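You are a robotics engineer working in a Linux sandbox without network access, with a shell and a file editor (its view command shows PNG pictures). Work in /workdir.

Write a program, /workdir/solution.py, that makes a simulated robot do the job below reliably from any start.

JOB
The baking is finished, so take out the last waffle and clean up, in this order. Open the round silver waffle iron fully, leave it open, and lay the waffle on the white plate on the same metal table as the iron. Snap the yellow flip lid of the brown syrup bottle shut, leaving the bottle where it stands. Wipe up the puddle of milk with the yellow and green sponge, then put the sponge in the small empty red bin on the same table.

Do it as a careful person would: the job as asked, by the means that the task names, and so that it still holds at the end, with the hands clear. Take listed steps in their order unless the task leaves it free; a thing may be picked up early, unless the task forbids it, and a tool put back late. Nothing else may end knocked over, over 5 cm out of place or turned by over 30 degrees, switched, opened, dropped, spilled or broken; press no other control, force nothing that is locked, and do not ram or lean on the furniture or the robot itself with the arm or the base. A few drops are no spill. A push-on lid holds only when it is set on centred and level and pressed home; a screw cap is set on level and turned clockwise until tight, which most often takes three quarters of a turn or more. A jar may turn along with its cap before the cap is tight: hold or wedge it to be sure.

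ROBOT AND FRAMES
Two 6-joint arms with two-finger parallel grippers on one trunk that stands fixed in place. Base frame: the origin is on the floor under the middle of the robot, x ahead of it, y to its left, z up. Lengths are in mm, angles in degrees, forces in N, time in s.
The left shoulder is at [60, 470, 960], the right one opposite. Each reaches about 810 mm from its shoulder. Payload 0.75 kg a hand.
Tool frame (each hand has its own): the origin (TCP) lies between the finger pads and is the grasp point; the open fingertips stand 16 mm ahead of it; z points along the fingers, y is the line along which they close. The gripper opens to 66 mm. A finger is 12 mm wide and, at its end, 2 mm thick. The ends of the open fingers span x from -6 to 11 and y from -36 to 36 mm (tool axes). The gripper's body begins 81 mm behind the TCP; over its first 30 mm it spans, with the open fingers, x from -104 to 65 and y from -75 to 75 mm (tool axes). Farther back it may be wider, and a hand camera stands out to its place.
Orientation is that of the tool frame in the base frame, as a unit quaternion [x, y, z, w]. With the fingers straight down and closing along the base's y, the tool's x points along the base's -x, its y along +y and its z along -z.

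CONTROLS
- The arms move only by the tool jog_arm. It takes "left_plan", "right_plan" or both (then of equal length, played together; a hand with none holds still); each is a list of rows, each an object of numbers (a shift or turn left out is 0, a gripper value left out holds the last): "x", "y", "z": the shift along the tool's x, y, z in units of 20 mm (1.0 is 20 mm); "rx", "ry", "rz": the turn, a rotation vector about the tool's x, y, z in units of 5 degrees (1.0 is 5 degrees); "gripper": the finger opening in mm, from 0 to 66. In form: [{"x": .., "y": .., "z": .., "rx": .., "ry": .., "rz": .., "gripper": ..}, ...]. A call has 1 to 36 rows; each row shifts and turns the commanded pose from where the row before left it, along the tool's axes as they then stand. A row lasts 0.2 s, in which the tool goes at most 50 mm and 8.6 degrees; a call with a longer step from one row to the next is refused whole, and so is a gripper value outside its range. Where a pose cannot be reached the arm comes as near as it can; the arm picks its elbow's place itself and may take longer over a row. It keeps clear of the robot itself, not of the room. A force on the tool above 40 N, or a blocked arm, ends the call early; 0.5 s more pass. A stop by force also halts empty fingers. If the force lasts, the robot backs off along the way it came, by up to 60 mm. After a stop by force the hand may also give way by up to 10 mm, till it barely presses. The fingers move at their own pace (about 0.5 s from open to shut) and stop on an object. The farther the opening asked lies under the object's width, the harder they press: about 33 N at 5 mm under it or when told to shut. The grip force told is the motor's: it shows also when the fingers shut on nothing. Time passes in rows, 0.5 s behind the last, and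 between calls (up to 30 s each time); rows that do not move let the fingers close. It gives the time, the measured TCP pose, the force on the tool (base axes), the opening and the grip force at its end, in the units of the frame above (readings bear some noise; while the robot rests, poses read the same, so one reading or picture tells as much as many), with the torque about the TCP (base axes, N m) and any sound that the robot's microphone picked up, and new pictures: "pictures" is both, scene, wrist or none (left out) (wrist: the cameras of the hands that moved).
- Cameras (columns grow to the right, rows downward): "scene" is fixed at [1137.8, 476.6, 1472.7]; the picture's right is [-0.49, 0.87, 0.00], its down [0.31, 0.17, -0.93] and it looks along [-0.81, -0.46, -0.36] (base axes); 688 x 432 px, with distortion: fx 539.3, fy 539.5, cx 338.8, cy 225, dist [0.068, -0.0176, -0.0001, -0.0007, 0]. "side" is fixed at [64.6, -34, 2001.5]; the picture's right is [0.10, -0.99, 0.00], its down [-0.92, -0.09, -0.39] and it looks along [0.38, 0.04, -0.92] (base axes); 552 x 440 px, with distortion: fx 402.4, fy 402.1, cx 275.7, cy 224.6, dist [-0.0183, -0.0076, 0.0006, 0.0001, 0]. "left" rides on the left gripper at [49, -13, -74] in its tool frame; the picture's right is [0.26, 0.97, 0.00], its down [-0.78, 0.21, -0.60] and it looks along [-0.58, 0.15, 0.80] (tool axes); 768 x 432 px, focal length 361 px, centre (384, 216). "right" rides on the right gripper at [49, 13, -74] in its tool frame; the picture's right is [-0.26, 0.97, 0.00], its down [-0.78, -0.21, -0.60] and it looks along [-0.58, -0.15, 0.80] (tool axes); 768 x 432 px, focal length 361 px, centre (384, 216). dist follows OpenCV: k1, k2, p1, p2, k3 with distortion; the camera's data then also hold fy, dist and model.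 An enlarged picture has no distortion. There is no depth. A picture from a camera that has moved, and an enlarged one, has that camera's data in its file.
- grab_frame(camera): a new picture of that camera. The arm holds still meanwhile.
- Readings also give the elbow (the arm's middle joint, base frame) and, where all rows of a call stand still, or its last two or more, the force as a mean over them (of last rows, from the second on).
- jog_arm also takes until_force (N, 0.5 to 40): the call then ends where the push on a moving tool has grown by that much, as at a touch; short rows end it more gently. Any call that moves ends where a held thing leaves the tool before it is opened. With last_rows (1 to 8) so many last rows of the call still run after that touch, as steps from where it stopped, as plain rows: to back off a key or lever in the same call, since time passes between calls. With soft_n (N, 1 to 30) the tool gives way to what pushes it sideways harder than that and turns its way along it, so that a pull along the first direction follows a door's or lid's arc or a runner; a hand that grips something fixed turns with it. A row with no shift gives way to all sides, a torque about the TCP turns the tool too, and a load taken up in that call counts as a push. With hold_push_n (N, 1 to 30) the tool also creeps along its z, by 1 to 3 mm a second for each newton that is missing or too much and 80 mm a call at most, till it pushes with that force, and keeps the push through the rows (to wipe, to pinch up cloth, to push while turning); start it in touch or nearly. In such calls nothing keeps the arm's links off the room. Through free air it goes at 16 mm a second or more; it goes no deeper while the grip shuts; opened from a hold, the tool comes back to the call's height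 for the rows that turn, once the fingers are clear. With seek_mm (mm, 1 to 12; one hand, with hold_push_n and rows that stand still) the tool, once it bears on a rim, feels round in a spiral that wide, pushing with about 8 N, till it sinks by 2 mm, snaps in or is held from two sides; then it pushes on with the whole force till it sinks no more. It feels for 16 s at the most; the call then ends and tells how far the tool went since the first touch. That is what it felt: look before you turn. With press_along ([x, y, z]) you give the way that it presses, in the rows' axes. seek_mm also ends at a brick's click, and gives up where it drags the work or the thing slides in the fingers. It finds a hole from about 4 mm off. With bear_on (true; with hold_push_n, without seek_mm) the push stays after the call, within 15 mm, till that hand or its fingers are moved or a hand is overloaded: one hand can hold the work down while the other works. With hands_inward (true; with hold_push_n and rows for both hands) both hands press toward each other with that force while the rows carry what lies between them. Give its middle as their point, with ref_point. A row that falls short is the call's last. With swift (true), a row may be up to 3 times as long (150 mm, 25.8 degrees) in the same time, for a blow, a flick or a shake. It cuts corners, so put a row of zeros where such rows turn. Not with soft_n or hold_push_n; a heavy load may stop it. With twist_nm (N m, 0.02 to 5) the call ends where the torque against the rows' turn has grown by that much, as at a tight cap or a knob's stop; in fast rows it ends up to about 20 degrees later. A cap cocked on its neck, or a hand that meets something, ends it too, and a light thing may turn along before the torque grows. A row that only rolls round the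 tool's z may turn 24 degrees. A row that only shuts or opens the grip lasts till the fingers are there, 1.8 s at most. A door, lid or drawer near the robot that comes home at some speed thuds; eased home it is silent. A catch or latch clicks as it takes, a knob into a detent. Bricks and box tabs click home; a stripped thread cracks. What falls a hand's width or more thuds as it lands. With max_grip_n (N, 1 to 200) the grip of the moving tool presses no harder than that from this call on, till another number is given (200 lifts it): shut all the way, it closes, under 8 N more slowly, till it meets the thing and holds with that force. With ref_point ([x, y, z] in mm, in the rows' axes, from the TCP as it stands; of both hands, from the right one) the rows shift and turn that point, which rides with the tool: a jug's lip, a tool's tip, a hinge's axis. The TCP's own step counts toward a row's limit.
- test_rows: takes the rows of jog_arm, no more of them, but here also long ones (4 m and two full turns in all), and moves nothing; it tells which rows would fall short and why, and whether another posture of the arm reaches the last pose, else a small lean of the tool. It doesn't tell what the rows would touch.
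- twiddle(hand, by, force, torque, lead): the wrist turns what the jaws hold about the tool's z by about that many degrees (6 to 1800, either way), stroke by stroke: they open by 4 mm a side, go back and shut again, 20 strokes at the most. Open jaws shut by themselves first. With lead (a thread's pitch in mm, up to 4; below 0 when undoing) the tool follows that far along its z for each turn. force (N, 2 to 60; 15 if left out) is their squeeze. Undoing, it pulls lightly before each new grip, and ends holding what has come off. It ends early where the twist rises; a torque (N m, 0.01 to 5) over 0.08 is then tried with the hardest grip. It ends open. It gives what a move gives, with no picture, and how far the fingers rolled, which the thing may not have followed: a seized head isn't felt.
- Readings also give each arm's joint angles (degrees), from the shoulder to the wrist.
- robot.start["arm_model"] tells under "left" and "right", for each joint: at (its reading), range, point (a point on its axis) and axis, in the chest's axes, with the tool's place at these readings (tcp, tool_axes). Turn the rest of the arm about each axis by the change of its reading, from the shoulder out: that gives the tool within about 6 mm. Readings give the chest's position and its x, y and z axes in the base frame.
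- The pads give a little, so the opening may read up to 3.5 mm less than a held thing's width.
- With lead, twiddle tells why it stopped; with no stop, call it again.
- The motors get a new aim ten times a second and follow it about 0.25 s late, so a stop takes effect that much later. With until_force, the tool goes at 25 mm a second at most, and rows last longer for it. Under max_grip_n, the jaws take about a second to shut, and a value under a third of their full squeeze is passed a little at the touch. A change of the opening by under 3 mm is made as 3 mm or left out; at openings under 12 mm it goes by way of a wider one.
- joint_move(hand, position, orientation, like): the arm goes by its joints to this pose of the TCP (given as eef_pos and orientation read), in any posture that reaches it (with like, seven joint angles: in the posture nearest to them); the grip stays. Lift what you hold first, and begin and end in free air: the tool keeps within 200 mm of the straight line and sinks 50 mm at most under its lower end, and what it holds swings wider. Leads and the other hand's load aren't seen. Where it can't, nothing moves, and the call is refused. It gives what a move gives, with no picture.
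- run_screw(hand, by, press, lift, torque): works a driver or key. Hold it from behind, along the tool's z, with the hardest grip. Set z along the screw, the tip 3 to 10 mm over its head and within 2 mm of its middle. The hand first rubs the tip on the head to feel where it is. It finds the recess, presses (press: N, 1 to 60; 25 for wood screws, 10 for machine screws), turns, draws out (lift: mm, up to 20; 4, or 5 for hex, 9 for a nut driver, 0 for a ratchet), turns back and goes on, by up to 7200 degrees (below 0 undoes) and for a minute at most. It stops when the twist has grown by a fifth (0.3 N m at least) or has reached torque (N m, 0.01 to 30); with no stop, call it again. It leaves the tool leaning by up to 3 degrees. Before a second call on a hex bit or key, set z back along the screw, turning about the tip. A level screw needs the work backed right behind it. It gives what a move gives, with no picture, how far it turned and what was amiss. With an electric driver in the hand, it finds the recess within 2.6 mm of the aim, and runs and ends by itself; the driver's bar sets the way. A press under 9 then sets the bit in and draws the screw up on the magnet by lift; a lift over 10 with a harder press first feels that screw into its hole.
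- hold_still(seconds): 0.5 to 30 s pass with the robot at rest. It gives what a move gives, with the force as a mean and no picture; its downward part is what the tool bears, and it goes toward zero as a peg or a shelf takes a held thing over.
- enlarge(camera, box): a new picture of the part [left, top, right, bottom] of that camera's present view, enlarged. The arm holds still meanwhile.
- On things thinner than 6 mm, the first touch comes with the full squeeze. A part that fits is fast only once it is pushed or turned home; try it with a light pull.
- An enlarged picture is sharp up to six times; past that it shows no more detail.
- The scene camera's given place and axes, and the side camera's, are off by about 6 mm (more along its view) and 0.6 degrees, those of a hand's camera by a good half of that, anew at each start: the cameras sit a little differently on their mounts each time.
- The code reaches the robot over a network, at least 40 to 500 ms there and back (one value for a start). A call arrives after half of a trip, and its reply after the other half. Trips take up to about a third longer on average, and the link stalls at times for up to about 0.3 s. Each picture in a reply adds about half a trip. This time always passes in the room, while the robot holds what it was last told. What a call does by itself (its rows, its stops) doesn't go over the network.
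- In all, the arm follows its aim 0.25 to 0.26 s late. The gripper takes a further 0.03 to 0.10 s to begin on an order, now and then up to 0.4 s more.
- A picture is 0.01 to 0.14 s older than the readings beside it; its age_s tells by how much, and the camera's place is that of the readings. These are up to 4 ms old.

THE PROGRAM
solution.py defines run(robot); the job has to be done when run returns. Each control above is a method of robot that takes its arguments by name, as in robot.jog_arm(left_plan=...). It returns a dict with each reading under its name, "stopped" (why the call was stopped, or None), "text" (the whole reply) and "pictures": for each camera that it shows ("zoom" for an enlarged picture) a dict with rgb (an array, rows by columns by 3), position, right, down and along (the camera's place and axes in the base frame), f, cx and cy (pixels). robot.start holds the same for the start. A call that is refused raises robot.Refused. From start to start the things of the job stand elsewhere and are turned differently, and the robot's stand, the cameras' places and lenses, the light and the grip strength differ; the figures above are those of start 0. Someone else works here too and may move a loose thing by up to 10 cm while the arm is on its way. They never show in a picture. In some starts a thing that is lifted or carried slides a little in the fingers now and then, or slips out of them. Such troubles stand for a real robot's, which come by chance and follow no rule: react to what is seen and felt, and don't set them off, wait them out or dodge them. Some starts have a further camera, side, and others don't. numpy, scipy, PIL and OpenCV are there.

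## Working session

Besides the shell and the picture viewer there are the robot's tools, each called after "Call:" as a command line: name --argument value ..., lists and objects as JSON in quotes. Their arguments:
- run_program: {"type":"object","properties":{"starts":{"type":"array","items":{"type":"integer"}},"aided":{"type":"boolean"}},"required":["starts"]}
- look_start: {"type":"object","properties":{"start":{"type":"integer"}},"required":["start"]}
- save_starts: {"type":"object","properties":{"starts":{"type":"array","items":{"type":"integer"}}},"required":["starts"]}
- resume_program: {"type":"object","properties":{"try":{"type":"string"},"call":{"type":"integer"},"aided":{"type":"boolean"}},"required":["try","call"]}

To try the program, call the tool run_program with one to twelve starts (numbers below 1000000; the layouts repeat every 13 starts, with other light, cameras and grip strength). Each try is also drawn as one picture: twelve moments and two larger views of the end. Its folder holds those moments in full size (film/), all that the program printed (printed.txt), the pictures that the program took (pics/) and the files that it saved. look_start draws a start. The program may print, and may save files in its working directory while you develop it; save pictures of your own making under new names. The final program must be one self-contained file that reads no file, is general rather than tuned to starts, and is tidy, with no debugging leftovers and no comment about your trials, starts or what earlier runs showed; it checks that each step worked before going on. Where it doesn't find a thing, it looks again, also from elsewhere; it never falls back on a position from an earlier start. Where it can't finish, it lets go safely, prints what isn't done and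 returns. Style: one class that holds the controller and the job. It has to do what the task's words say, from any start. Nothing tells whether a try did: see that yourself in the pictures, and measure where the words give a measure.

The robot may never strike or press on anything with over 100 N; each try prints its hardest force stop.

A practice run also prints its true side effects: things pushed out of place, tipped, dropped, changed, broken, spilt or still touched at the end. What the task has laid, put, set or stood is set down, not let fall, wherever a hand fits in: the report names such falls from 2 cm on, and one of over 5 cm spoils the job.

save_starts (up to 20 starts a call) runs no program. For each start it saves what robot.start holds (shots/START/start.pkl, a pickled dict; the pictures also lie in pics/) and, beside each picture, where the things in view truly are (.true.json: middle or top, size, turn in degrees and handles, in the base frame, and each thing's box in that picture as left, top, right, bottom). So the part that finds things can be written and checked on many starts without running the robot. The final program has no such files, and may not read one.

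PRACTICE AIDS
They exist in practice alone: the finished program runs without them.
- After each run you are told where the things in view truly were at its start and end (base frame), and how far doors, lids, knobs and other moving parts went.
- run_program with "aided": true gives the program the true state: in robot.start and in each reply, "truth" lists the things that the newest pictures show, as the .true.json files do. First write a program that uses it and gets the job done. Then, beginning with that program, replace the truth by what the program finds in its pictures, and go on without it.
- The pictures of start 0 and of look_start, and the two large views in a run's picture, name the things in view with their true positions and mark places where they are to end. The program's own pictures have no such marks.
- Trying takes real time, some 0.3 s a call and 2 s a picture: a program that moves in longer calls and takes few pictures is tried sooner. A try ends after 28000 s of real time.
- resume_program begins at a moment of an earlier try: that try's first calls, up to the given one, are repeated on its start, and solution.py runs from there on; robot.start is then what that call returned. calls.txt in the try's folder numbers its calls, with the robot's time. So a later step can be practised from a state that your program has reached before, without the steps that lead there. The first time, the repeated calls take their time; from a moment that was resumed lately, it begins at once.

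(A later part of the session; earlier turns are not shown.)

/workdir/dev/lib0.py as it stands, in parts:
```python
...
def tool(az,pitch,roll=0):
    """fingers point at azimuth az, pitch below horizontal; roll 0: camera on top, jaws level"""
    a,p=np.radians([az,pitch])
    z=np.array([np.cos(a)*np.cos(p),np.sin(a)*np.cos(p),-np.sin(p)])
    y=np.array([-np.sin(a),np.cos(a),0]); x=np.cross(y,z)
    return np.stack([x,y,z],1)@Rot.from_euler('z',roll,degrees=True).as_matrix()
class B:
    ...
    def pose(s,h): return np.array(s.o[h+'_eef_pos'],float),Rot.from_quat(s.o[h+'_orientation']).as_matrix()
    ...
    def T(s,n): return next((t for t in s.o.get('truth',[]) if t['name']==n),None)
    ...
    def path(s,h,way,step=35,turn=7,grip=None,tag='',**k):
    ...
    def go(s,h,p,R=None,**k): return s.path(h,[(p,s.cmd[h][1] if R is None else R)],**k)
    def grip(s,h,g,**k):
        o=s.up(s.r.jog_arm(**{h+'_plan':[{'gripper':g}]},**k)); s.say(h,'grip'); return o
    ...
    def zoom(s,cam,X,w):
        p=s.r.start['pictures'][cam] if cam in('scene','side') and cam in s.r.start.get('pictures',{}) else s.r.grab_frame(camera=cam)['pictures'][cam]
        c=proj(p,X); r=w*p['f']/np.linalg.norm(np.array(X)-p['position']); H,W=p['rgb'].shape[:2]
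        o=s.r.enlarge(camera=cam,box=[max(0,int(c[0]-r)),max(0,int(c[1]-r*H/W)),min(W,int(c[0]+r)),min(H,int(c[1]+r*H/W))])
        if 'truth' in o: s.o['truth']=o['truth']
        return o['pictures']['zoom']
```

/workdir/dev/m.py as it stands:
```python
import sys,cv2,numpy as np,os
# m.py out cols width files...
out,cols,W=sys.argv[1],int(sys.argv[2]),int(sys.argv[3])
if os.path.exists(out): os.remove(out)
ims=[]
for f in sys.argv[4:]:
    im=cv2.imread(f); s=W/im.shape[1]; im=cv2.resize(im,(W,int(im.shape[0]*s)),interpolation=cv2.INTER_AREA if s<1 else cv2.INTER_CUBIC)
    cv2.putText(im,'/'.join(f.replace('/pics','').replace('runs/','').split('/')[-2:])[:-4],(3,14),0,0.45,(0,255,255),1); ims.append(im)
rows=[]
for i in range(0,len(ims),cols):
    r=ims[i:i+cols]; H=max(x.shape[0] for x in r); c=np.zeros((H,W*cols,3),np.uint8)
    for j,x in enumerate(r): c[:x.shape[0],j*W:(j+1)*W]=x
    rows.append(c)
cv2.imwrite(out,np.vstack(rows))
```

View /workdir/view/a.png

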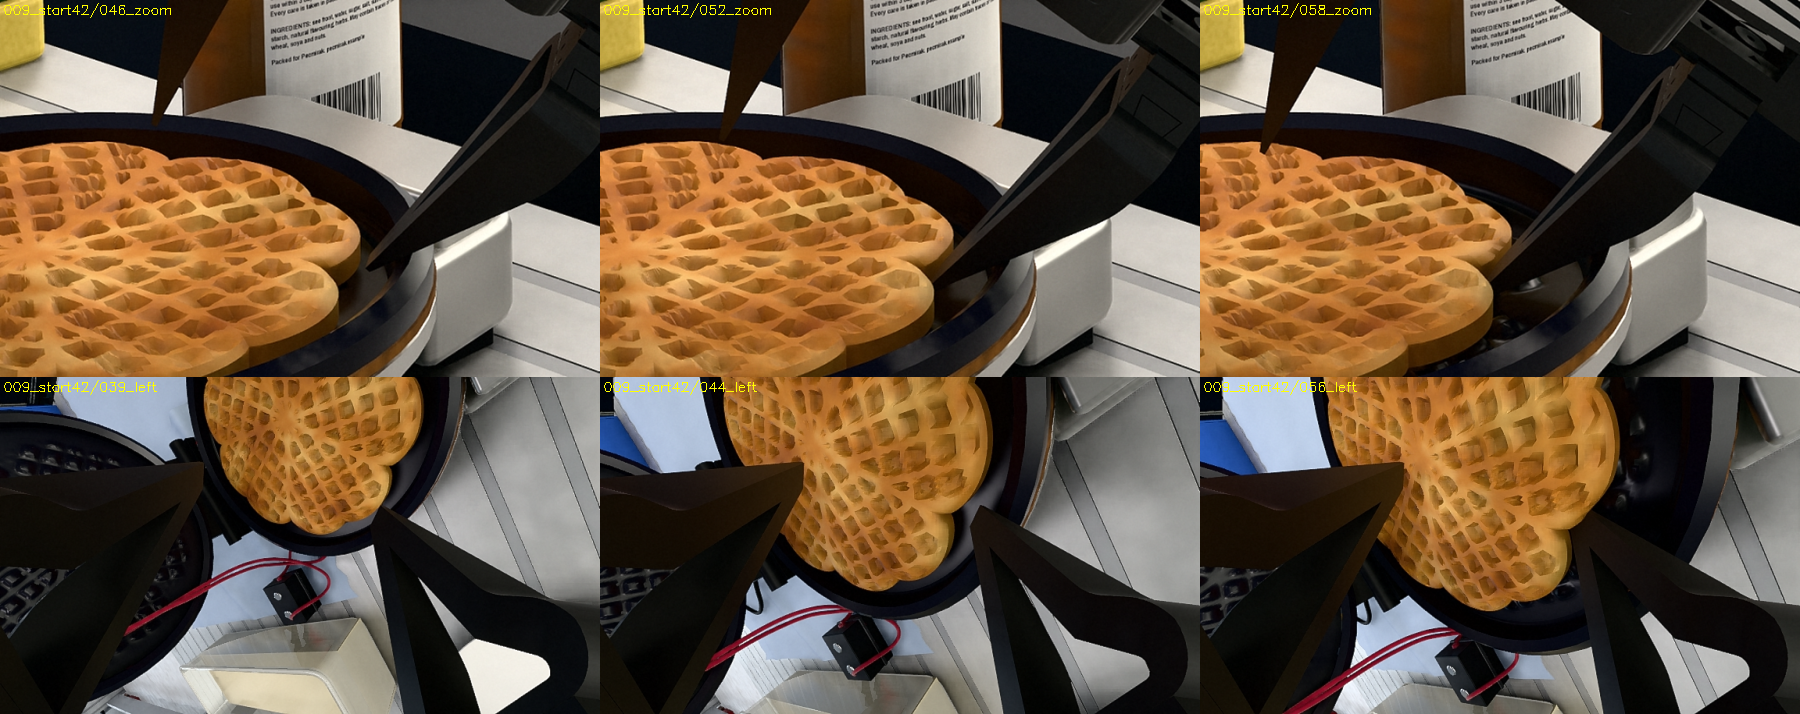

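```bash
cd /workdir && cat > dev/e2.py <<'E'
TIP=np.array([2,33,16.])
def W(b):
    w=b.T('waffle'); L=b.T('waffle iron lid')
    print('    W',w and (w['centre'],w['top_z'],[c[2] for c in w['corners']]),'lid',L and (L['now'],L['pivot']))
def run(robot):
    b=B(robot)
    h='left'; c=np.array([504,-103,897.]); az=-52; u=tool(az,0)[:,2]
    R=tool(az,55,-90)
    def tip(r,z): return np.r_[(c+u*r)[:2],z]
    b.cmd[h]=(tip(-66,880)-R@TIP,R)
    robot.start['pictures']=robot.grab_frame(camera='scene')['pictures']
    for r,z,pi in [(-62,886,50),(-56,888,45),(-50,890,42),(-44,895,40),(-36,905,35),(-30,915,30)]:
        R=tool(az,pi,-90)
        b.go(h,tip(r,z)-R@TIP,R,step=3,pictures='wrist',tag=f'{r} {z}'); p,Rm=b.pose(h); t=p+Rm@TIP; print('    tip',round((t-c)@u,1),round(t[2],1)); W(b)
        b.zoom('scene',tip(-40,910),110)
E
cat dev/lib0.py dev/e2.py > solution.py
```

```text
(no output)
```

Call:
resume_program --try "009_start42" --call 48 --aided true

```text
start 42: the program ran to its end; ended at 80 s after 13 calls; force stops 0; side effects: waffle iron is still touched; waffle is still touched; sponge was laid on the spill, not wiped over it; picture: runs/010_start42/film.png
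truly, at the start (base frame, mm): waffle iron lid middle [480.0, -100.0, 925.0], turned to -0.0 degrees (shut 0.0, open 100.0); side plate middle [414.0, 192.0, 860.0], turned -152.0 degrees; maple flavour bottle flip lid middle [340.0, -164.0, 1037.0], turned to 70.0 degrees (shut 0.0, open 150.0); sponge middle [353.0, -369.0, 866.0]; red bin top [496.0, -324.0, 854.0], turned 2.0 degrees; maple flavour bottle middle [340.0, -180.0, 933.0], turned 0.0 degrees; small bin middle [496.0, -324.0, 878.0], turned 2.0 degrees
truly, at the end (base frame, mm): waffle iron lid middle [664.0, -100.0, 1027.0], turned to 100.0 degrees (shut 0.0, open 100.0); waffle middle [520.0, -124.0, 921.0]; side plate middle [414.0, 192.0, 860.0], turned -152.0 degrees; maple flavour bottle flip lid middle [340.0, -164.0, 1037.0], turned to 70.0 degrees (shut 0.0, open 150.0); sponge middle [353.0, -369.0, 866.0]; red bin top [496.0, -324.0, 854.0], turned 2.0 degrees; waffle iron middle [502.0, -108.0, 876.0], turned -87.0 degrees; front pull cord middle [621.0, -20.0, 957.0]; rear pull cord middle [623.0, -6.0, 959.0]; maple flavour bottle middle [340.0, -180.0, 933.0], turned 0.0 degrees; lid pull block middle [630.0, 38.0, 868.0], turned -88.0 degrees; browning dial middle [691.0, -99.0, 1012.0], turned to 0.0 degrees (shut 0.0, open 240.0); small bin middle [496.0, -324.0, 878.0], turned 2.0 degrees; paper towel middle [757.0, -69.0, 852.0], its own corners [[560.0, 60.0, 851.0], [579.0, -209.0, 851.0], [947.0, -204.0, 850.0], [949.0, 65.0, 854.0]], 100% lying open; waffle iron cord middle [771.0, -69.0, 862.0]; batter tub middle [708.0, 137.0, 895.0], turned -90.0 degrees
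truly, parts that move: waffle iron lid turns from 0 (shut) to 100 (open) degrees: -0 at the start, -0 to 100 on the way, 100 at the end; maple flavour bottle flip lid turns from 0 (shut) to 150 (open) degrees: 70 at the start, 70 to 70 on the way, 70 at the end; browning dial turns from 0 (shut) to 240 (open) degrees: 0 at the start, 0 to 0 on the way, 0 at the end
-62 886 t70 l p[480.4 -64.2 926.4] e[3.8 0.5 6.9] r[ 0.  -0.7  0. ] F[ 10.3 -11.   14.2] g65.7/0.0  
    tip -59.9 892.8
    W ([513.0, -114.0, 897.0], 904.0, [897.0, 897.0, 897.0, 897.0]) lid (100.0, [623.0, -101.0, 906.0])
-56 888 t72 l p[482.5 -65.8 927.4] e[4.  1.3 4.8] r[ 0.1 -0.7  0.2] F[ 10.1 -12.1  10.5] g65.4/0.0  
    tip -54.3 892.6
    W ([515.0, -117.0, 897.0], 905.0, [897.0, 897.0, 897.0, 897.0]) lid (100.0, [624.0, -102.0, 906.0])
-50 890 t73 l p[484.9 -70.6 927.9] e[ 3.8 -0.2  2.7] r[-0.4 -0.4  0.4] F[ 11.  -13.8   9.7] g65.2/0.1  
    tip -47.1 892.6
    W ([516.0, -119.0, 898.0], 908.0, [897.0, 897.0, 899.0, 897.0]) lid (100.0, [624.0, -102.0, 906.0])
-44 895 t75 l p[485.7 -72.2 928.5] e[ 1.7  2.  -2.1] r[0.8 0.1 0.1] F[-2.2  3.2  6.3] g65.9/0.1  
    tip -44.9 893.0
    W ([516.0, -119.0, 900.0], 912.0, [897.0, 899.0, 903.0, 897.0]) lid (100.0, [624.0, -102.0, 906.0])
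-36 905 t77 l p[490.1 -76.5 930.3] e[  3.1   1.5 -10.9] r[1.  0.3 0.4] F[ 10.9 -15.7   5.6] g65.4/0.1  
    tip -35.9 894.2
    W ([518.0, -121.0, 915.0], 933.0, [905.0, 911.0, 914.0, 909.0]) lid (100.0, [624.0, -102.0, 906.0])
-30 915 t79 l p[491.5 -78.7 933.5] e[  2.8   1.5 -18.1] r[1.6 0.7 0.1] F[ 12.9 -14.6   3.5] g65.7/0.0  
    tip -30.6 897.0
    W ([520.0, -124.0, 921.0], 941.0, [909.0, 914.0, 919.0, 916.0]) lid (100.0, [624.0, -102.0, 906.0])
```

```bash
cd /workdir && python3 dev/m.py view/a.png 3 520 $(ls runs/010_start42/pics/*zoom.png | tail -6)
```

```text
(no output)
```

View /workdir/view/a.png

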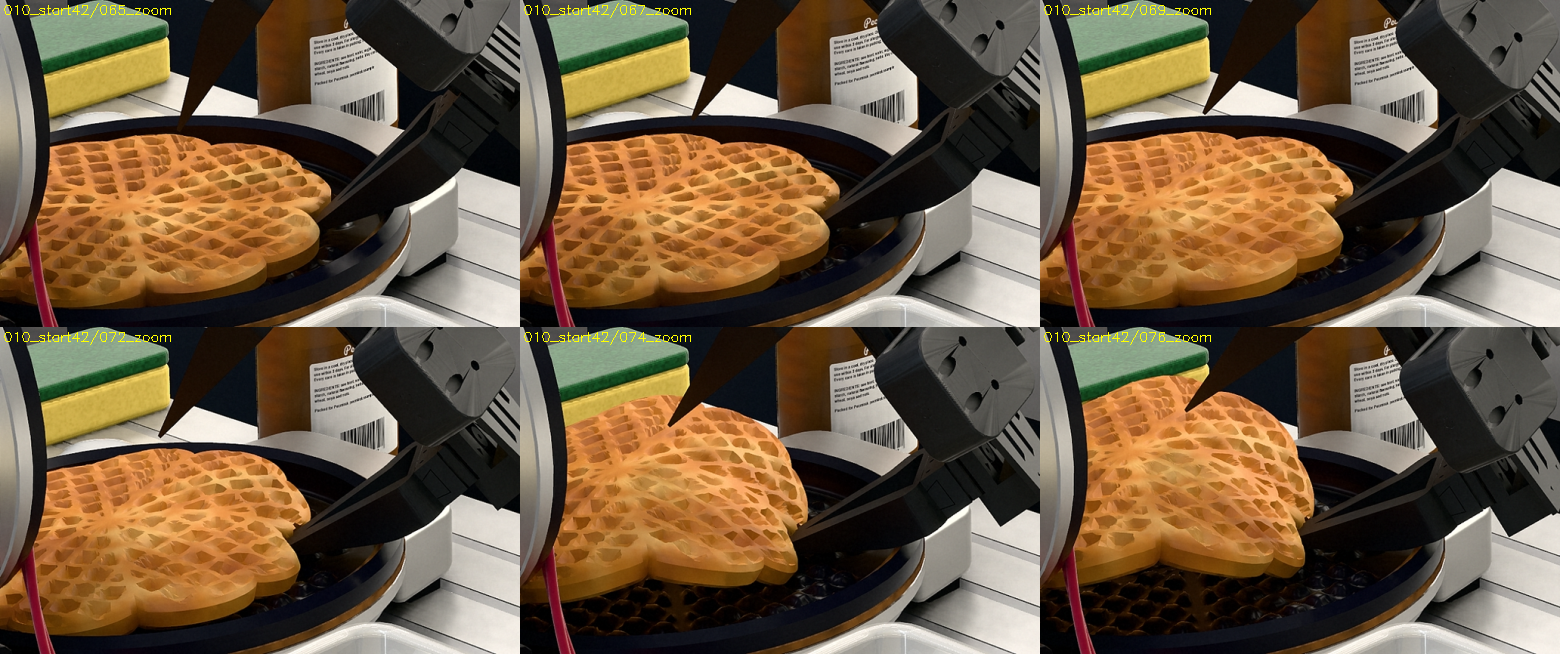

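```bash
cd /workdir && cat >> dev/lib0.py <<'E'
TIP=np.array([2,33,16.])
def W(b):
    w=b.T('waffle'); L=b.T('waffle iron lid')
    print('    W',w and (w['centre'],w['top_z'],[c[2] for c in w['corners']]),'lid',L and (L['now'],L['pivot'][:2]))
E
cat > dev/e2.py <<'E'
def run(robot):
    b=B(robot)
    h='left'; c=np.array([504,-103,897.]); az=-52; u=tool(az,0)[:,2]
    R=tool(az,55,-90)
    def tip(r,z): return np.r_[(c+u*r)[:2],z]
    b.cmd[h]=(tip(-66,880)-R@TIP,R)
    robot.start['pictures']=robot.grab_frame(camera='scene')['pictures']
    for r,z,pi,g,pic in [(-62,884,42,66,0),(-62,884,42,50,0),(-62,884,42,36,0),(-62,884,42,26,1),(-62,884,42,18,1),(-62,884,42,8,1),(-66,930,42,8,1),(-80,950,35,8,1),(-100,970,25,8,1)]:
        R=tool(az,pi,-90); T=np.array([2,max(g,14)/2,16])
        b.go(h,tip(r,z)-R@T,R,step=5,grip=g,max_grip_n=6,tag=f'{r} {z}'); p,Rm=b.pose(h); t=p+Rm@T
        if pic: print('    tip',round((t-c)@u,1),round(t[2],1)); W(b); b.zoom('scene',tip(-40,910),110)
E
cat dev/lib0.py dev/e2.py > solution.py
```

```text
(no output)
```

Call:
resume_program --try "009_start42" --call 48 --aided true

```text
start 42: the program ran to its end; ended at 85 s after 16 calls; force stops 0; side effects: waffle is still touched; sponge was laid on the spill, not wiped over it; picture: runs/011_start42/film.png
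truly, at the start (base frame, mm): waffle iron lid middle [480.0, -100.0, 925.0], turned to -0.0 degrees (shut 0.0, open 100.0); side plate middle [414.0, 192.0, 860.0], turned -152.0 degrees; maple flavour bottle flip lid middle [340.0, -164.0, 1037.0], turned to 70.0 degrees (shut 0.0, open 150.0); sponge middle [353.0, -369.0, 866.0]; red bin top [496.0, -324.0, 854.0], turned 2.0 degrees; maple flavour bottle middle [340.0, -180.0, 933.0], turned 0.0 degrees; small bin middle [496.0, -324.0, 878.0], turned 2.0 degrees
truly, at the end (base frame, mm): waffle iron lid middle [662.0, -99.0, 1028.0], turned to 100.0 degrees (shut 0.0, open 100.0); waffle middle [478.0, -81.0, 916.0]; side plate middle [414.0, 192.0, 860.0], turned -152.0 degrees; maple flavour bottle flip lid middle [340.0, -164.0, 1037.0], turned to 70.0 degrees (shut 0.0, open 150.0); sponge middle [353.0, -369.0, 866.0]; red bin top [496.0, -324.0, 854.0], turned 2.0 degrees; waffle iron middle [500.0, -106.0, 876.0], turned -88.0 degrees; maple flavour bottle middle [340.0, -180.0, 933.0], turned 0.0 degrees; front pull cord middle [620.0, -20.0, 957.0]; rear pull cord middle [622.0, -5.0, 959.0]; lid pull block middle [630.0, 39.0, 868.0], turned -88.0 degrees; browning dial middle [689.0, -98.0, 1013.0], turned to 0.0 degrees (shut 0.0, open 240.0); small bin middle [496.0, -324.0, 878.0], turned 2.0 degrees; batter tub middle [708.0, 137.0, 895.0], turned -90.0 degrees; paper towel middle [757.0, -69.0, 852.0], its own corners [[559.0, 61.0, 851.0], [577.0, -208.0, 851.0], [947.0, -204.0, 850.0], [949.0, 65.0, 854.0]], 100% lying open; waffle iron cord middle [770.0, -69.0, 862.0]
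truly, parts that move: waffle iron lid turns from 0 (shut) to 100 (open) degrees: -0 at the start, -0 to 100 on the way, 100 at the end; maple flavour bottle flip lid turns from 0 (shut) to 150 (open) degrees: 70 at the start, 70 to 70 on the way, 70 at the end; browning dial turns from 0 (shut) to 240 (open) degrees: 0 at the start, 0 to 0 on the way, 0 at the end
-62 884 t70 l p[479.8 -61.  929.9] e[ 6.1 -0.1 10.7] r[-0.1 -1.1  0.3] F[ 9.8 -9.3 13.7] g65.0/0.0  
-62 884 t71 l p[477.8 -57.5 925.1] e[ 7.4 -0.8 11.8] r[-1.3 -1.3  0.4] F[ 13.3 -15.3  12. ] g51.8/0.1  
-62 884 t72 l p[475.4 -53.5 919.3] e[ 7.9 -0.5 11.2] r[-1.1 -1.1  0.7] F[ 11.3 -14.   11.8] g37.0/0.0  
-62 884 t74 l p[473.3 -50.7 914.4] e[ 7.9 -0.3 10. ] r[-1.  -0.8  0.8] F[ 14.2 -15.9  10.3] g24.6/0.1  
    tip -56.4 894.1
    W ([514.0, -115.0, 898.0], 906.0, [897.0, 898.0, 898.0, 897.0]) lid (100.0, [623.0, -101.0])
-62 884 t76 l p[472.4 -49.  912.7] e[ 8.6 -0.7 11.3] r[-1.2 -1.2  0.8] F[ 13.2 -14.1  10.4] g19.7/0.1  
    tip -55.6 895.5
    W ([514.0, -115.0, 898.0], 907.0, [897.0, 898.0, 898.0, 897.0]) lid (100.0, [622.0, -101.0])
-62 884 t77 l p[470.  -47.  907.4] e[7.  0.2 7.5] r[-0.7 -1.   0.8] F[ 7.4 -9.3  7.4] g7.4/6.6  
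    tip -57.5 891.6
    W ([513.0, -115.0, 897.0], 904.0, [897.0, 897.0, 897.0, 897.0]) lid (100.0, [623.0, -101.0])
-66 930 t80 l p[461.2 -39.  912.2] e[  0.7   5.1 -33.7] r[2.6 1.6 0.5] F[-0.6  1.4 -9. ] g8.5/2.2  
    tip -70.4 895.9
    W ([506.0, -106.0, 898.0], 907.0, [897.0, 900.0, 898.0, 897.0]) lid (100.0, [622.0, -100.0])
-80 950 t82 l p[452.3 -30.2 937.5] e[  1.6   1.4 -27.4] r[2.5 1.5 0.1] F[ 14.7 -15.3  -3.8] g8.1/0.2  
    tip -80.9 922.1
    W ([497.0, -97.0, 906.0], 934.0, [897.0, 928.0, 914.0, 897.0]) lid (100.0, [622.0, -101.0])
-100 970 t84 l p[439.4 -13.5 958.3] e[  2.5   0.4 -24.8] r[ 2.4  1.4 -0. ] F[ 13.1 -14.   -3.4] g8.3/0.4  
    tip -99.4 944.6
    W ([478.0, -82.0, 916.0], 957.0, [896.0, 951.0, 931.0, 899.0]) lid (100.0, [622.0, -101.0])
```

```bash
cd /workdir && python3 dev/m.py view/a.png 3 520 $(ls runs/011_start42/pics/*zoom.png | tail -6)
```

```text
(no output)
```

View /workdir/view/a.png

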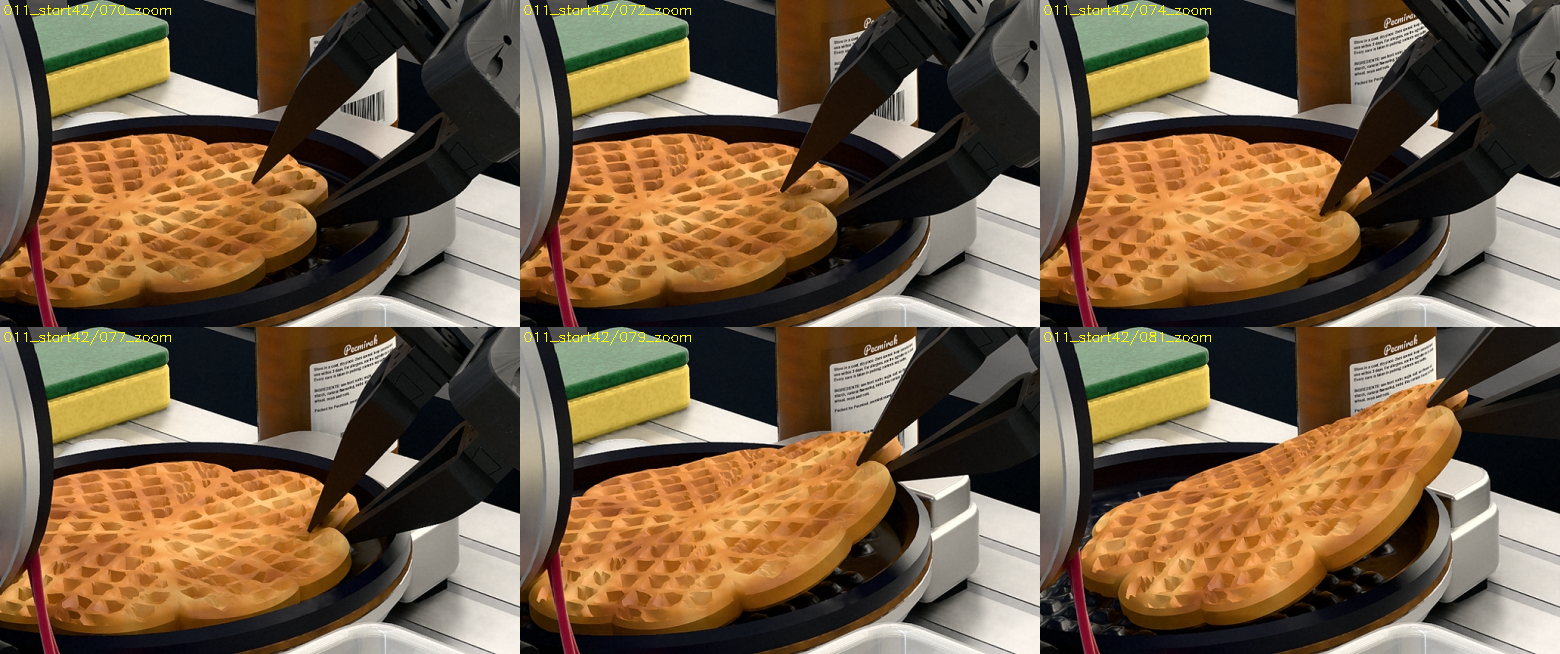

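```bash
cd /workdir && tail -1 runs/011_start42/calls.txt; cat > dev/e2.py <<'E'
def run(robot):
    b=B(robot)
    h='left'; c=np.array([504,-103,897.]); az=-52; u=tool(az,0)[:,2]
    R=tool(az,25,-90);T=np.array([2,7,16])
    def tip(r,z): return np.r_[(c+u*r)[:2],z]
    b.cmd[h]=(tip(-100,970)-R@T,R)
    robot.start['pictures']=robot.grab_frame(camera='scene')['pictures']
    b.grip(h,0,max_grip_n=6)
    for p,pi in [(tip(-140,1000),20),(tip(-160,1060),15),([400,140,1040],15),([390,220,980],15),([372,246,930],20),([366,254,895],25)]:
        R=tool(az,pi,-90)
        o=b.go(h,p-R@T,R,step=10); W(b); b.zoom('scene',p+u*50-[0,0,50],170); print(o[h+'_joint angles'])
E
cat dev/lib0.py dev/e2.py > solution.py
```

```text
64 84.8 s enlarge
```

Call:
resume_program --try "011_start42" --call 64 --aided true

```text
start 42: the program ran to its end; ended at 102 s after 14 calls; force stops 0; side effects: waffle is still touched; sponge was laid on the spill, not wiped over it; picture: runs/012_start42/film.png
truly, at the start (base frame, mm): waffle iron lid middle [480.0, -100.0, 925.0], turned to -0.0 degrees (shut 0.0, open 100.0); side plate middle [414.0, 192.0, 860.0], turned -152.0 degrees; maple flavour bottle flip lid middle [340.0, -164.0, 1037.0], turned to 70.0 degrees (shut 0.0, open 150.0); sponge middle [353.0, -369.0, 866.0]; red bin top [496.0, -324.0, 854.0], turned 2.0 degrees; maple flavour bottle middle [340.0, -180.0, 933.0], turned 0.0 degrees; small bin middle [496.0, -324.0, 878.0], turned 2.0 degrees
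truly, at the end (base frame, mm): waffle iron lid middle [662.0, -99.0, 1028.0], turned to 100.0 degrees (shut 0.0, open 100.0); waffle middle [401.0, 194.0, 875.0]; side plate middle [414.0, 192.0, 860.0], turned -152.0 degrees; maple flavour bottle flip lid middle [340.0, -164.0, 1037.0], turned to 70.0 degrees (shut 0.0, open 150.0); sponge middle [353.0, -369.0, 866.0]; red bin top [496.0, -324.0, 854.0], turned 2.0 degrees; maple flavour bottle middle [340.0, -180.0, 933.0], turned 0.0 degrees; lid pull block middle [630.0, 39.0, 868.0], turned -88.0 degrees; small bin middle [496.0, -324.0, 878.0], turned 2.0 degrees; rear pull cord middle [622.0, -5.0, 959.0]; batter tub middle [708.0, 137.0, 895.0], turned -90.0 degrees; front pull cord middle [620.0, -20.0, 957.0]; waffle iron middle [500.0, -106.0, 876.0], turned -88.0 degrees
truly, parts that move: waffle iron lid turns from 0 (shut) to 100 (open) degrees: -0 at the start, -0 to 100 on the way, 100 at the end; maple flavour bottle flip lid turns from 0 (shut) to 150 (open) degrees: 70 at the start, 70 to 70 on the way, 70 at the end; browning dial turns from 0 (shut) to 240 (open) degrees: 0 at the start, 0 to 0 on the way, 0 at the end
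grip t86 l p[439.5 -13.1 958.3] e[  2.6   0.8 -24.8] r[2.2 1.4 0.1] F[ 11.3 -13.8  -4.2] g3.5/10.7  
 t88 l p[415.   17.3 990.9] e[  3.4  -1.2 -21.2] r[2.3 1.1 0. ] F[ 10.5 -13.8  -3.5] g3.4/8.5  
    W ([448.0, -45.0, 937.0], 992.0, [898.0, 928.0, 982.0, 926.0]) lid (100.0, [622.0, -101.0])
[52.0, 16.0, 0.0, 107.3, 1.3, -10.8, 88.1]
 t91 l p[ 402.6   31.7 1052.8] e[  3.9  -3.4 -18.1] r[2.  0.9 0.1] F[ 10.  -13.2  -3.2] g3.6/7.4  
    W ([423.0, -16.0, 986.0], 1056.0, [951.0, 1024.0, 1029.0, 955.0]) lid (100.0, [622.0, -101.0])
[52.1, 7.6, 0.0, 109.7, 1.9, -10.2, 87.7]
 t94 l p[ 394.5  150.  1040.2] e[  1.3  -2.  -10.7] r[1.4 0.9 0.3] F[ 10.5 -10.8  -2.3] g3.6/7.0  
    W ([414.0, 103.0, 970.0], 1042.0, [954.0, 1010.0, 1006.0, 939.0]) lid (100.0, [622.0, -101.0])
[38.2, -6.4, 0.0, 130.2, -39.0, -21.0, 122.8]
 t97 l p[385.1 231.8 990.8] e[ 1.9 -0.2 -0.1] r[0.4 0.2 0.2] F[ 4.5 -4.8  4.1] g3.6/7.0  
    W ([410.0, 175.0, 926.0], 992.0, [894.0, 957.0, 966.0, 892.0]) lid (100.0, [622.0, -101.0])
[22.9, -7.3, 0.0, 144.9, -46.3, -40.1, 120.2]
 t100 l p[367.6 257.5 945.6] e[1.8 0.3 3.5] r[-0.  -0.4  0.3] F[ 1.4 -3.7  6.3] g3.6/7.2  
    W ([401.0, 191.0, 894.0], 946.0, [864.0, 888.0, 937.0, 887.0]) lid (100.0, [622.0, -101.0])
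[18.8, -4.3, 0.0, 151.0, -46.9, -44.3, 114.8]
 t102 l p[362.9 264.8 912.1] e[2.4 0.5 4. ] r[ 0.1 -0.5  0.3] F[3.3 1.3 5.6] g3.6/8.2  
    W ([401.0, 194.0, 875.0], 912.0, [862.0, 903.0, 889.0, 865.0]) lid (100.0, [622.0, -101.0])
[18.3, -0.1, 0.0, 152.0, -46.4, -43.4, 111.5]
```

```bash
cd /workdir && python3 dev/m.py view/a.png 3 520 $(ls runs/012_start42/pics/*zoom.png | tail -6)
```

```text
(no output)
```

View /workdir/view/a.png

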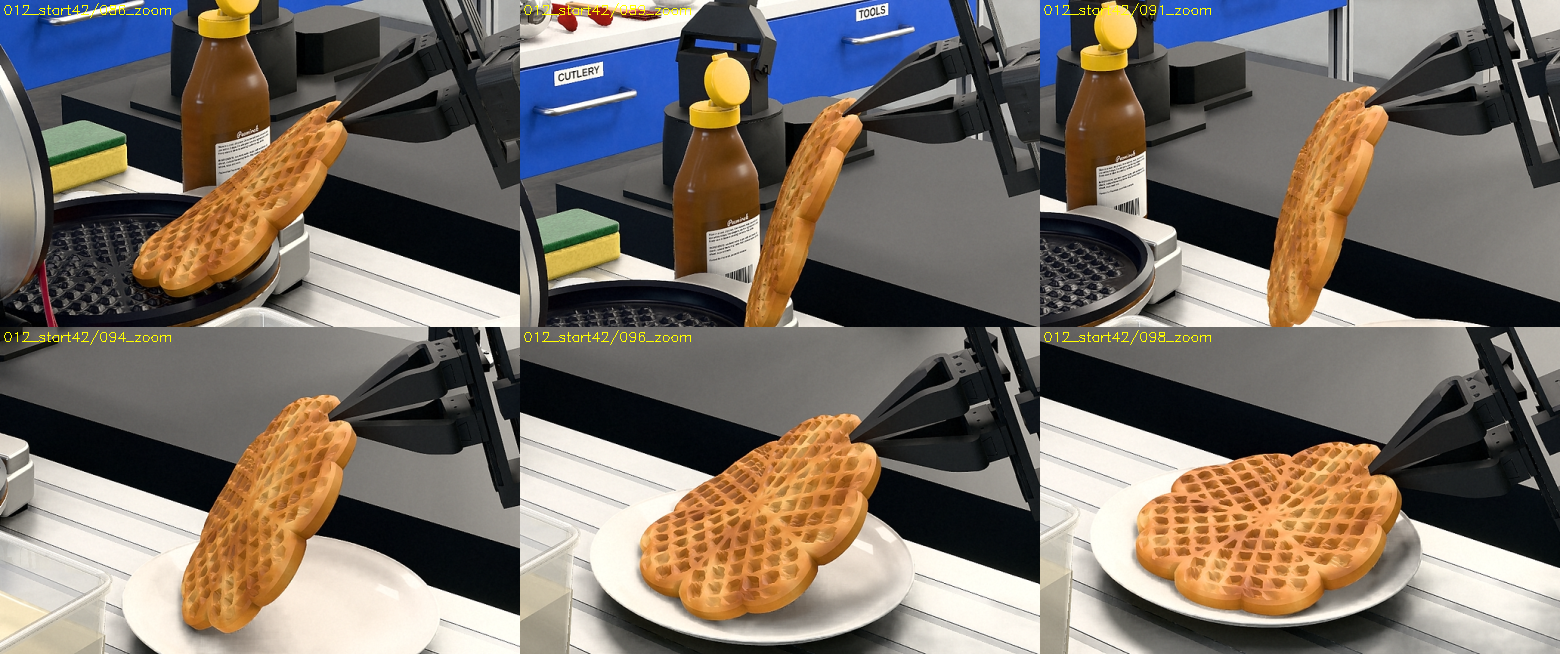

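```bash
cd /workdir && cat > dev/e3.py <<'E'
def run(robot):
    b=B(robot); h='right'
    base=set(robot.start)
    R=tool(46,90,-44); T=np.array([2.5,0,16])
    b.path(h,[([340,-250,1150],R),(np.array([340,-130,1100])-R@T,R)],grip=0)
    for p in [(340,-135,1050),(340,-165,1042),(340,-187,1033),(340,-187,1020),(340,-187,1005),(340,-187,990),(340,-187,975),(340,-187,1070)]:
        o=b.go(h,np.array(p)-R@T,R,step=5); L=b.T('maple flavour bottle flip lid'); Bo=b.T('maple flavour bottle')
        print('    ',L['now'],L['pivot'],Bo['tilt'],{k:o[k] for k in o if k not in base and 'allow' not in k})
        if p[2] in(1042,1033,990): b.zoom('scene',[340,-180,1020],70)
    S=b.T('sponge'); C=np.array(S['corners']); e=max([C[1]-C[0],C[2]-C[1]],key=lambda v:np.hypot(*v[:2])); az=(np.degrees(np.arctan2(e[1],e[0]))+70)%180-70
    R=tool(az,65,0); c=np.array(S['centre'])-12*tool(az,0)[:,2]; c[2]=0
    b.path(h,[([320,-300,1130],tool(az,80)),(c+[0,0,960]-R@T,R)],grip=66,pictures='wrist')
    b.go(h,c+[0,0,900]-R@T,R,step=8,pictures='wrist');b.zoom('scene',c+[0,0,890],90)
    b.go(h,c+[0,0,862]-R@T,R,step=5,pictures='wrist');b.zoom('scene',c+[0,0,890],90); print(b.T('sponge'))
    b.grip(h,0,max_grip_n=10,pictures='wrist');b.zoom('scene',c+[0,0,890],90); print(b.T('sponge'))
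E
cat dev/lib0.py dev/e3.py > solution.py
```

```text
(no output)
```

Call:
run_program --starts '[14]' --aided true

```text
start 14: the program ran to its end; ended at 37 s after 19 calls; force stops 2, the hardest at 40 N; side effects: sponge is still touched; sponge was laid on the spill, not wiped over it; picture: runs/013_start14/film.png
truly, at the start (base frame, mm): waffle iron lid middle [480.0, -100.0, 925.0], turned to -0.0 degrees (shut 0.0, open 100.0); side plate middle [419.0, 186.0, 860.0], turned 0.0 degrees; maple flavour bottle flip lid middle [340.0, -164.0, 1037.0], turned to 70.0 degrees (shut 0.0, open 150.0); sponge middle [351.0, -355.0, 866.0]; red bin top [497.0, -321.0, 854.0], turned -166.0 degrees; maple flavour bottle middle [340.0, -180.0, 933.0], turned 0.0 degrees; small bin middle [497.0, -321.0, 878.0], turned -166.0 degrees
truly, at the end (base frame, mm): waffle iron lid middle [480.0, -100.0, 925.0], turned to -0.0 degrees (shut 0.0, open 100.0); side plate middle [419.0, 186.0, 860.0], turned 0.0 degrees; maple flavour bottle flip lid middle [340.0, -180.0, 1021.0], turned to -0.0 degrees (shut 0.0, open 150.0); sponge middle [350.0, -355.0, 866.0]; red bin top [497.0, -321.0, 854.0], turned -166.0 degrees; small bin middle [497.0, -321.0, 878.0], turned -166.0 degrees; maple flavour bottle middle [340.0, -180.0, 933.0], turned 0.0 degrees; waffle iron middle [484.0, -100.0, 876.0], turned -90.0 degrees; browning dial middle [490.0, -100.0, 954.0], turned to 0.0 degrees (shut 0.0, open 240.0); paper towel middle [728.0, -290.0, 850.0], its own corners [[558.0, -180.0, 850.0], [558.0, -400.0, 850.0], [898.0, -400.0, 850.0], [898.0, -180.0, 850.0]], 100% lying open; front pull cord middle [485.0, -1.0, 860.0]; rear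 pull cord middle [491.0, 9.0, 865.0]
truly, parts that move: waffle iron lid turns from 0 (shut) to 100 (open) degrees: -0 at the start, -0 to -0 on the way, -0 at the end; maple flavour bottle flip lid turns from 0 (shut) to 150 (open) degrees: 70 at the start, -0 to 70 on the way, -0 at the end; browning dial turns from 0 (shut) to 240 (open) degrees: 0 at the start, 0 to 0 on the way, 0 at the end
-161.0, 1017.0] 0 {}
 t10 r p[ 341.3 -160.  1046.5] e[  1.3   2.5 -11.5] r[-1.7  1.1 -0.2] F[12.5 15.   6.3] g0.0/25.6  
     31.6 [340.0, -161.0, 1017.0] 0 {}
 t12 r p[ 341.5 -182.3 1040.7] e[ 1.5  2.2 -8.3] r[-1.5  0.8 -0.2] F[11.7 14.5  4.8] g0.0/25.8  
     -0.0 [340.0, -166.0, 1018.0] 2 {'heard': 'click'}
 t14 r p[ 341.4 -182.9 1040.7] e[1.4 1.6 4.7] r[ 0.1 -0.7 -0.2] F[ 8.8 11.3 16.2] g0.0/25.2  
     -0.0 [340.0, -166.0, 1018.0] 2 {}
 t16 r p[ 341.8 -182.6 1040.4] e[ 1.8  1.9 19.4] r[ 1.7 -2.2 -0.2] F[ 8.5 11.3 30.8] g0.0/26.2  
     -0.0 [341.0, -165.0, 1018.0] 1 {}
 t17 r p[ 341.8 -183.6 1041.2] e[ 1.8  0.9 35.2] r[ 2.5 -3.  -0.2] F[ -7.9 -10.   -6.1] g0.0/0.1 stopped in row 3 (right hand): the force on the tool passed its limit at 40 N (the readings are from after the stop); the commanded pose is now the measured one 
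     -0.0 [340.0, -162.0, 1018.0] 0 {'stops so far': '1, the hardest at 40 N', 'stopped in row 3 (right hand)': 'the force on the tool passed its limit at 40 N (the readings are from after the stop); the commanded pose is now the measured one'}
 t20 r p[ 343.2 -182.4 1040.7] e[ 3.2  2.1 49.7] r[ 3.9 -4.5 -0.2] F[-1.  -0.5  0.8] g0.0/0.3 stopped in row 9 (right hand): the force on the tool passed its limit at 40 N (the readings are from after the stop); the commanded pose is now the measured one 
     -0.0 [341.0, -160.0, 1017.0] 1 {'stops so far': '2, the hardest at 40 N', 'stopped in row 9 (right hand)': 'the force on the tool passed its limit at 40 N (the readings are from after the stop); the commanded pose is now the measured one'}
 t23 r p[ 338.6 -186.3 1087.6] e[-1.4 -1.8  1.6] r[ 0.3 -0.2 -0.2] F[-11.1 -11.1  -8.7] g0.0/0.1  
     -0.0 [340.0, -161.0, 1017.0] 0 {'stops so far': '2, the hardest at 40 N'}
 t26 r p[ 343.2 -369.4  982.8] e[-1.3  0.8  7.2] r[ 0.1 -0.5  0.4] F[-0.8 -0.1  5.8] g66.0/0.1  
 t28 r p[ 345.5 -369.7  921.2] e[1.  0.5 5.6] r[ 0.4 -0.5  0.1] F[ 0.3 -0.3  6.4] g66.0/0.1  
 t32 r p[ 345.9 -369.6  882. ] e[1.4 0.6 4.4] r[ 0.4 -0.5  0.3] F[ 1.1 -0.3  7.2] g66.0/0.0  
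{'name': 'sponge', 'centre': [351.0, -355.0, 866.0], 'corners': [[396.0, -326.0, 853.0], [341.0, -302.0, 879.0], [306.0, -384.0, 867.0], [361.0, -408.0, 853.0]], 'top_z': 882.0}
grip t36 r p[ 345.8 -369.   881.3] e[1.3 1.2 3.7] r[ 0.5 -0.4  0.2] F[1.2 0.4 6.2] g41.1/6.5  
{'name': 'sponge', 'centre': [350.0, -355.0, 866.0], 'corners': [[396.0, -326.0, 853.0], [340.0, -302.0, 853.0], [306.0, -381.0, 854.0], [362.0, -406.0, 854.0]], 'top_z': 882.0}
```

```bash
cd /workdir && python3 dev/m.py view/a.png 3 520 $(ls runs/013_start14/pics/*zoom.png | tail -6) $(ls runs/013_start14/pics/*right.png | tail -4 | sed -n '1p;2p;4p')
```

```text
(no output)
```

View /workdir/view/a.png

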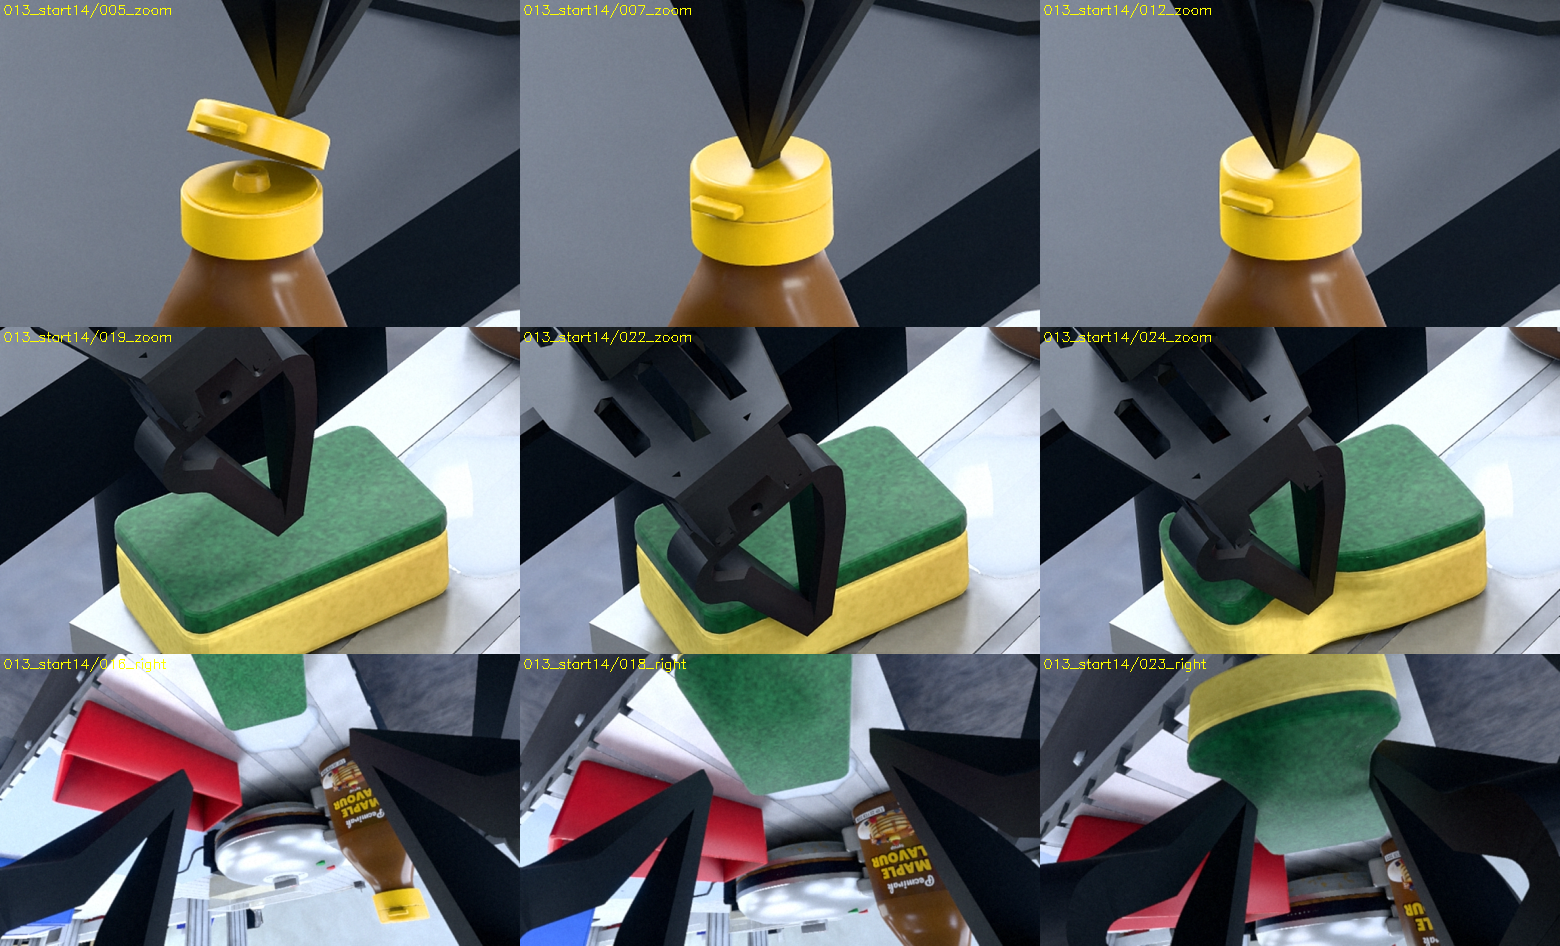

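```bash
cd /workdir && cat > dev/e3.py <<'E'
def run(robot):
    b=B(robot); h='right'
    robot.start['pictures']=robot.grab_frame(camera='side')['pictures']
    T=np.array([2.5,0,16]); R=tool(90,65)
    def P(x,y,z): return np.array([x,y-14,z])-R@T
    p,R0=b.pose(h)
    b.path(h,[(p+[0,0,60],R0),(P(375,-345,930),R)],step=15)
    def look():
        b.path(h,[(b.cmd[h][0]+[0,0,80],R),(P(300,-440,1000),R)],step=20); b.zoom('side',[380,-280,850],90)
    look()
    b.go(h,P(345,-285,930),R); b.go(h,P(345,-285,862),R,step=6); print(b.T('sponge')); 
    b.go(h,P(345,-330,862),R,step=6); print(b.T('sponge')); 
    look()
    b.go(h,P(345,-275,930),R); b.go(h,P(345,-275,855),R,step=6); print(b.T('sponge')); 
    b.go(h,P(395,-275,855),R,step=6,pictures='scene'); print(b.T('sponge')); 
    look()
    b.go(h,P(395,-275,930),R); b.go(h,P(395,-275,855),R,step=6)
    b.path(h,[(P(395,-310,855),R),(P(355,-310,855),R),(P(355,-270,855),R),(P(395,-270,855),R),(P(395,-310,855),R)],step=6)
    look()
E
cat dev/lib0.py dev/e3.py > solution.py
```

```text
(no output)
```

Call:
resume_program --try "013_start14" --call 19 --aided true

```text
start 14: the program ran to its end; ended at 85 s after 19 calls; force stops 2, the hardest at 40 N; side effects: sponge is still touched; picture: runs/014_start14/film.png
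truly, at the start (base frame, mm): waffle iron lid middle [480.0, -100.0, 925.0], turned to -0.0 degrees (shut 0.0, open 100.0); side plate middle [419.0, 186.0, 860.0], turned 0.0 degrees; maple flavour bottle flip lid middle [340.0, -164.0, 1037.0], turned to 70.0 degrees (shut 0.0, open 150.0); sponge middle [351.0, -355.0, 866.0]; red bin top [497.0, -321.0, 854.0], turned -166.0 degrees; maple flavour bottle middle [340.0, -180.0, 933.0], turned 0.0 degrees; small bin middle [497.0, -321.0, 878.0], turned -166.0 degrees
truly, at the end (base frame, mm): waffle iron lid middle [480.0, -100.0, 925.0], turned to -0.0 degrees (shut 0.0, open 100.0); side plate middle [419.0, 186.0, 860.0], turned 0.0 degrees; maple flavour bottle flip lid middle [340.0, -180.0, 1021.0], turned to -0.0 degrees (shut 0.0, open 150.0); sponge middle [301.0, -441.0, 993.0]; red bin top [497.0, -321.0, 854.0], turned -166.0 degrees; small bin middle [497.0, -321.0, 878.0], turned -166.0 degrees; maple flavour bottle middle [340.0, -180.0, 933.0], turned 0.0 degrees; browning dial middle [490.0, -100.0, 954.0], turned to 0.0 degrees (shut 0.0, open 240.0); waffle iron middle [484.0, -100.0, 876.0], turned -90.0 degrees
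truly, parts that move: waffle iron lid turns from 0 (shut) to 100 (open) degrees: -0 at the start, -0 to -0 on the way, -0 at the end; maple flavour bottle flip lid turns from 0 (shut) to 150 (open) degrees: 70 at the start, -0 to 70 on the way, -0 at the end; browning dial turns from 0 (shut) to 240 (open) degrees: 0 at the start, 0 to 0 on the way, 0 at the end
 t40 r p[ 372.8 -364.7  944.2] e[-2.2 -1.2 -1.4] r[-0.1  0.3 -0.3] F[-11.6  -0.7  -2.8] g30.6/8.0  
 t43 r p[ 303.2 -456.7 1009.4] e[ 3.2  1.8 -6.2] r[ 0.4  1.1 -0.1] F[12.1 -1.6  1.2] g30.6/8.1  
 t45 r p[ 341.8 -306.2  945.1] e[-3.2 -2.7 -0.5] r[-0.3  0.6  0.1] F[-10.1  -3.7  -1.7] g30.6/7.2  
 t49 r p[ 347.9 -302.6  881.1] e[2.9 0.9 3.5] r[ 0.2 -0.4 -0.1] F[ 1.9 -2.2 11.4] g30.9/8.9  
{'name': 'sponge', 'centre': [346.0, -288.0, 866.0], 'corners': [[377.0, -329.0, 855.0], [377.0, -244.0, 879.0], [315.0, -244.0, 854.0], [315.0, -327.0, 856.0]], 'top_z': 883.0}
 t51 r p[ 348.3 -342.3  877.2] e[ 3.3  6.2 -0.4] r[ 0.7  0.3 -0. ] F[11.5  6.6  3.7] g31.2/8.9  
{'name': 'sponge', 'centre': [347.0, -325.0, 867.0], 'corners': [[374.0, -366.0, 865.0], [377.0, -281.0, 856.0], [315.0, -281.0, 858.0], [319.0, -366.0, 866.0]], 'top_z': 886.0}
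 t54 r p[ 301.1 -455.9 1007.8] e[ 1.1  2.6 -7.8] r[ 0.7  1.8 -0. ] F[ 2.4  0.6 -9. ] g30.6/7.8  
 t57 r p[ 342.9 -297.3  943.6] e[-2.1 -3.8 -2. ] r[-0.3  0.6  0.1] F[-10.2  -3.3  -0.2] g30.6/7.4  
 t60 r p[ 348.1 -291.6  877.9] e[3.1 1.9 7.3] r[ 0.4 -0.6 -0. ] F[ 0.4  0.  15.8] g31.2/9.9  
{'name': 'sponge', 'centre': [346.0, -277.0, 866.0], 'corners': [[377.0, -318.0, 854.0], [377.0, -234.0, 879.0], [315.0, -233.0, 854.0], [316.0, -317.0, 855.0]], 'top_z': 883.0}
 t63 r p[ 392.1 -289.   875. ] e[-2.9  4.5  4.4] r[0.5 0.1 0.2] F[-14.8  -1.9   9.8] g31.5/10.3  
{'name': 'sponge', 'centre': [389.0, -274.0, 866.0], 'corners': [[417.0, -315.0, 864.0], [420.0, -231.0, 880.0], [357.0, -230.0, 857.0], [359.0, -314.0, 854.0]], 'top_z': 884.0}
 t67 r p[ 303.5 -456.7 1010.9] e[ 3.5  1.8 -4.7] r[0.4 1.2 0. ] F[10.6 -1.7 -1.4] g30.6/8.2  
 t70 r p[ 392.3 -295.4  942.8] e[-2.7 -1.9 -2.8] r[-0.4  0.7  0.2] F[-11.3  -4.1  -1. ] g30.6/7.5  
 t73 r p[ 398.  -291.7  878.7] e[3.  1.8 8.1] r[ 0.3 -0.5  0.1] F[ 1.1 -0.4 13.6] g31.2/10.6  
 t81 r p[ 397.9 -318.9  873.8] e[2.9 9.6 3.2] r[ 0.7 -0.   0.1] F[9.1 8.6 6.8] g31.5/9.8  
 t84 r p[ 303.6 -454.4 1012.5] e[ 3.6  4.1 -3.1] r[ 0.2  1.1 -0.1] F[12.9 -2.5  0.4] g30.6/7.9
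```

```bash
cd /workdir && python3 dev/m.py view/a.png 4 450 $(ls runs/014_start14/pics/*zoom.png | tail -4)
```

```text
(no output)
```

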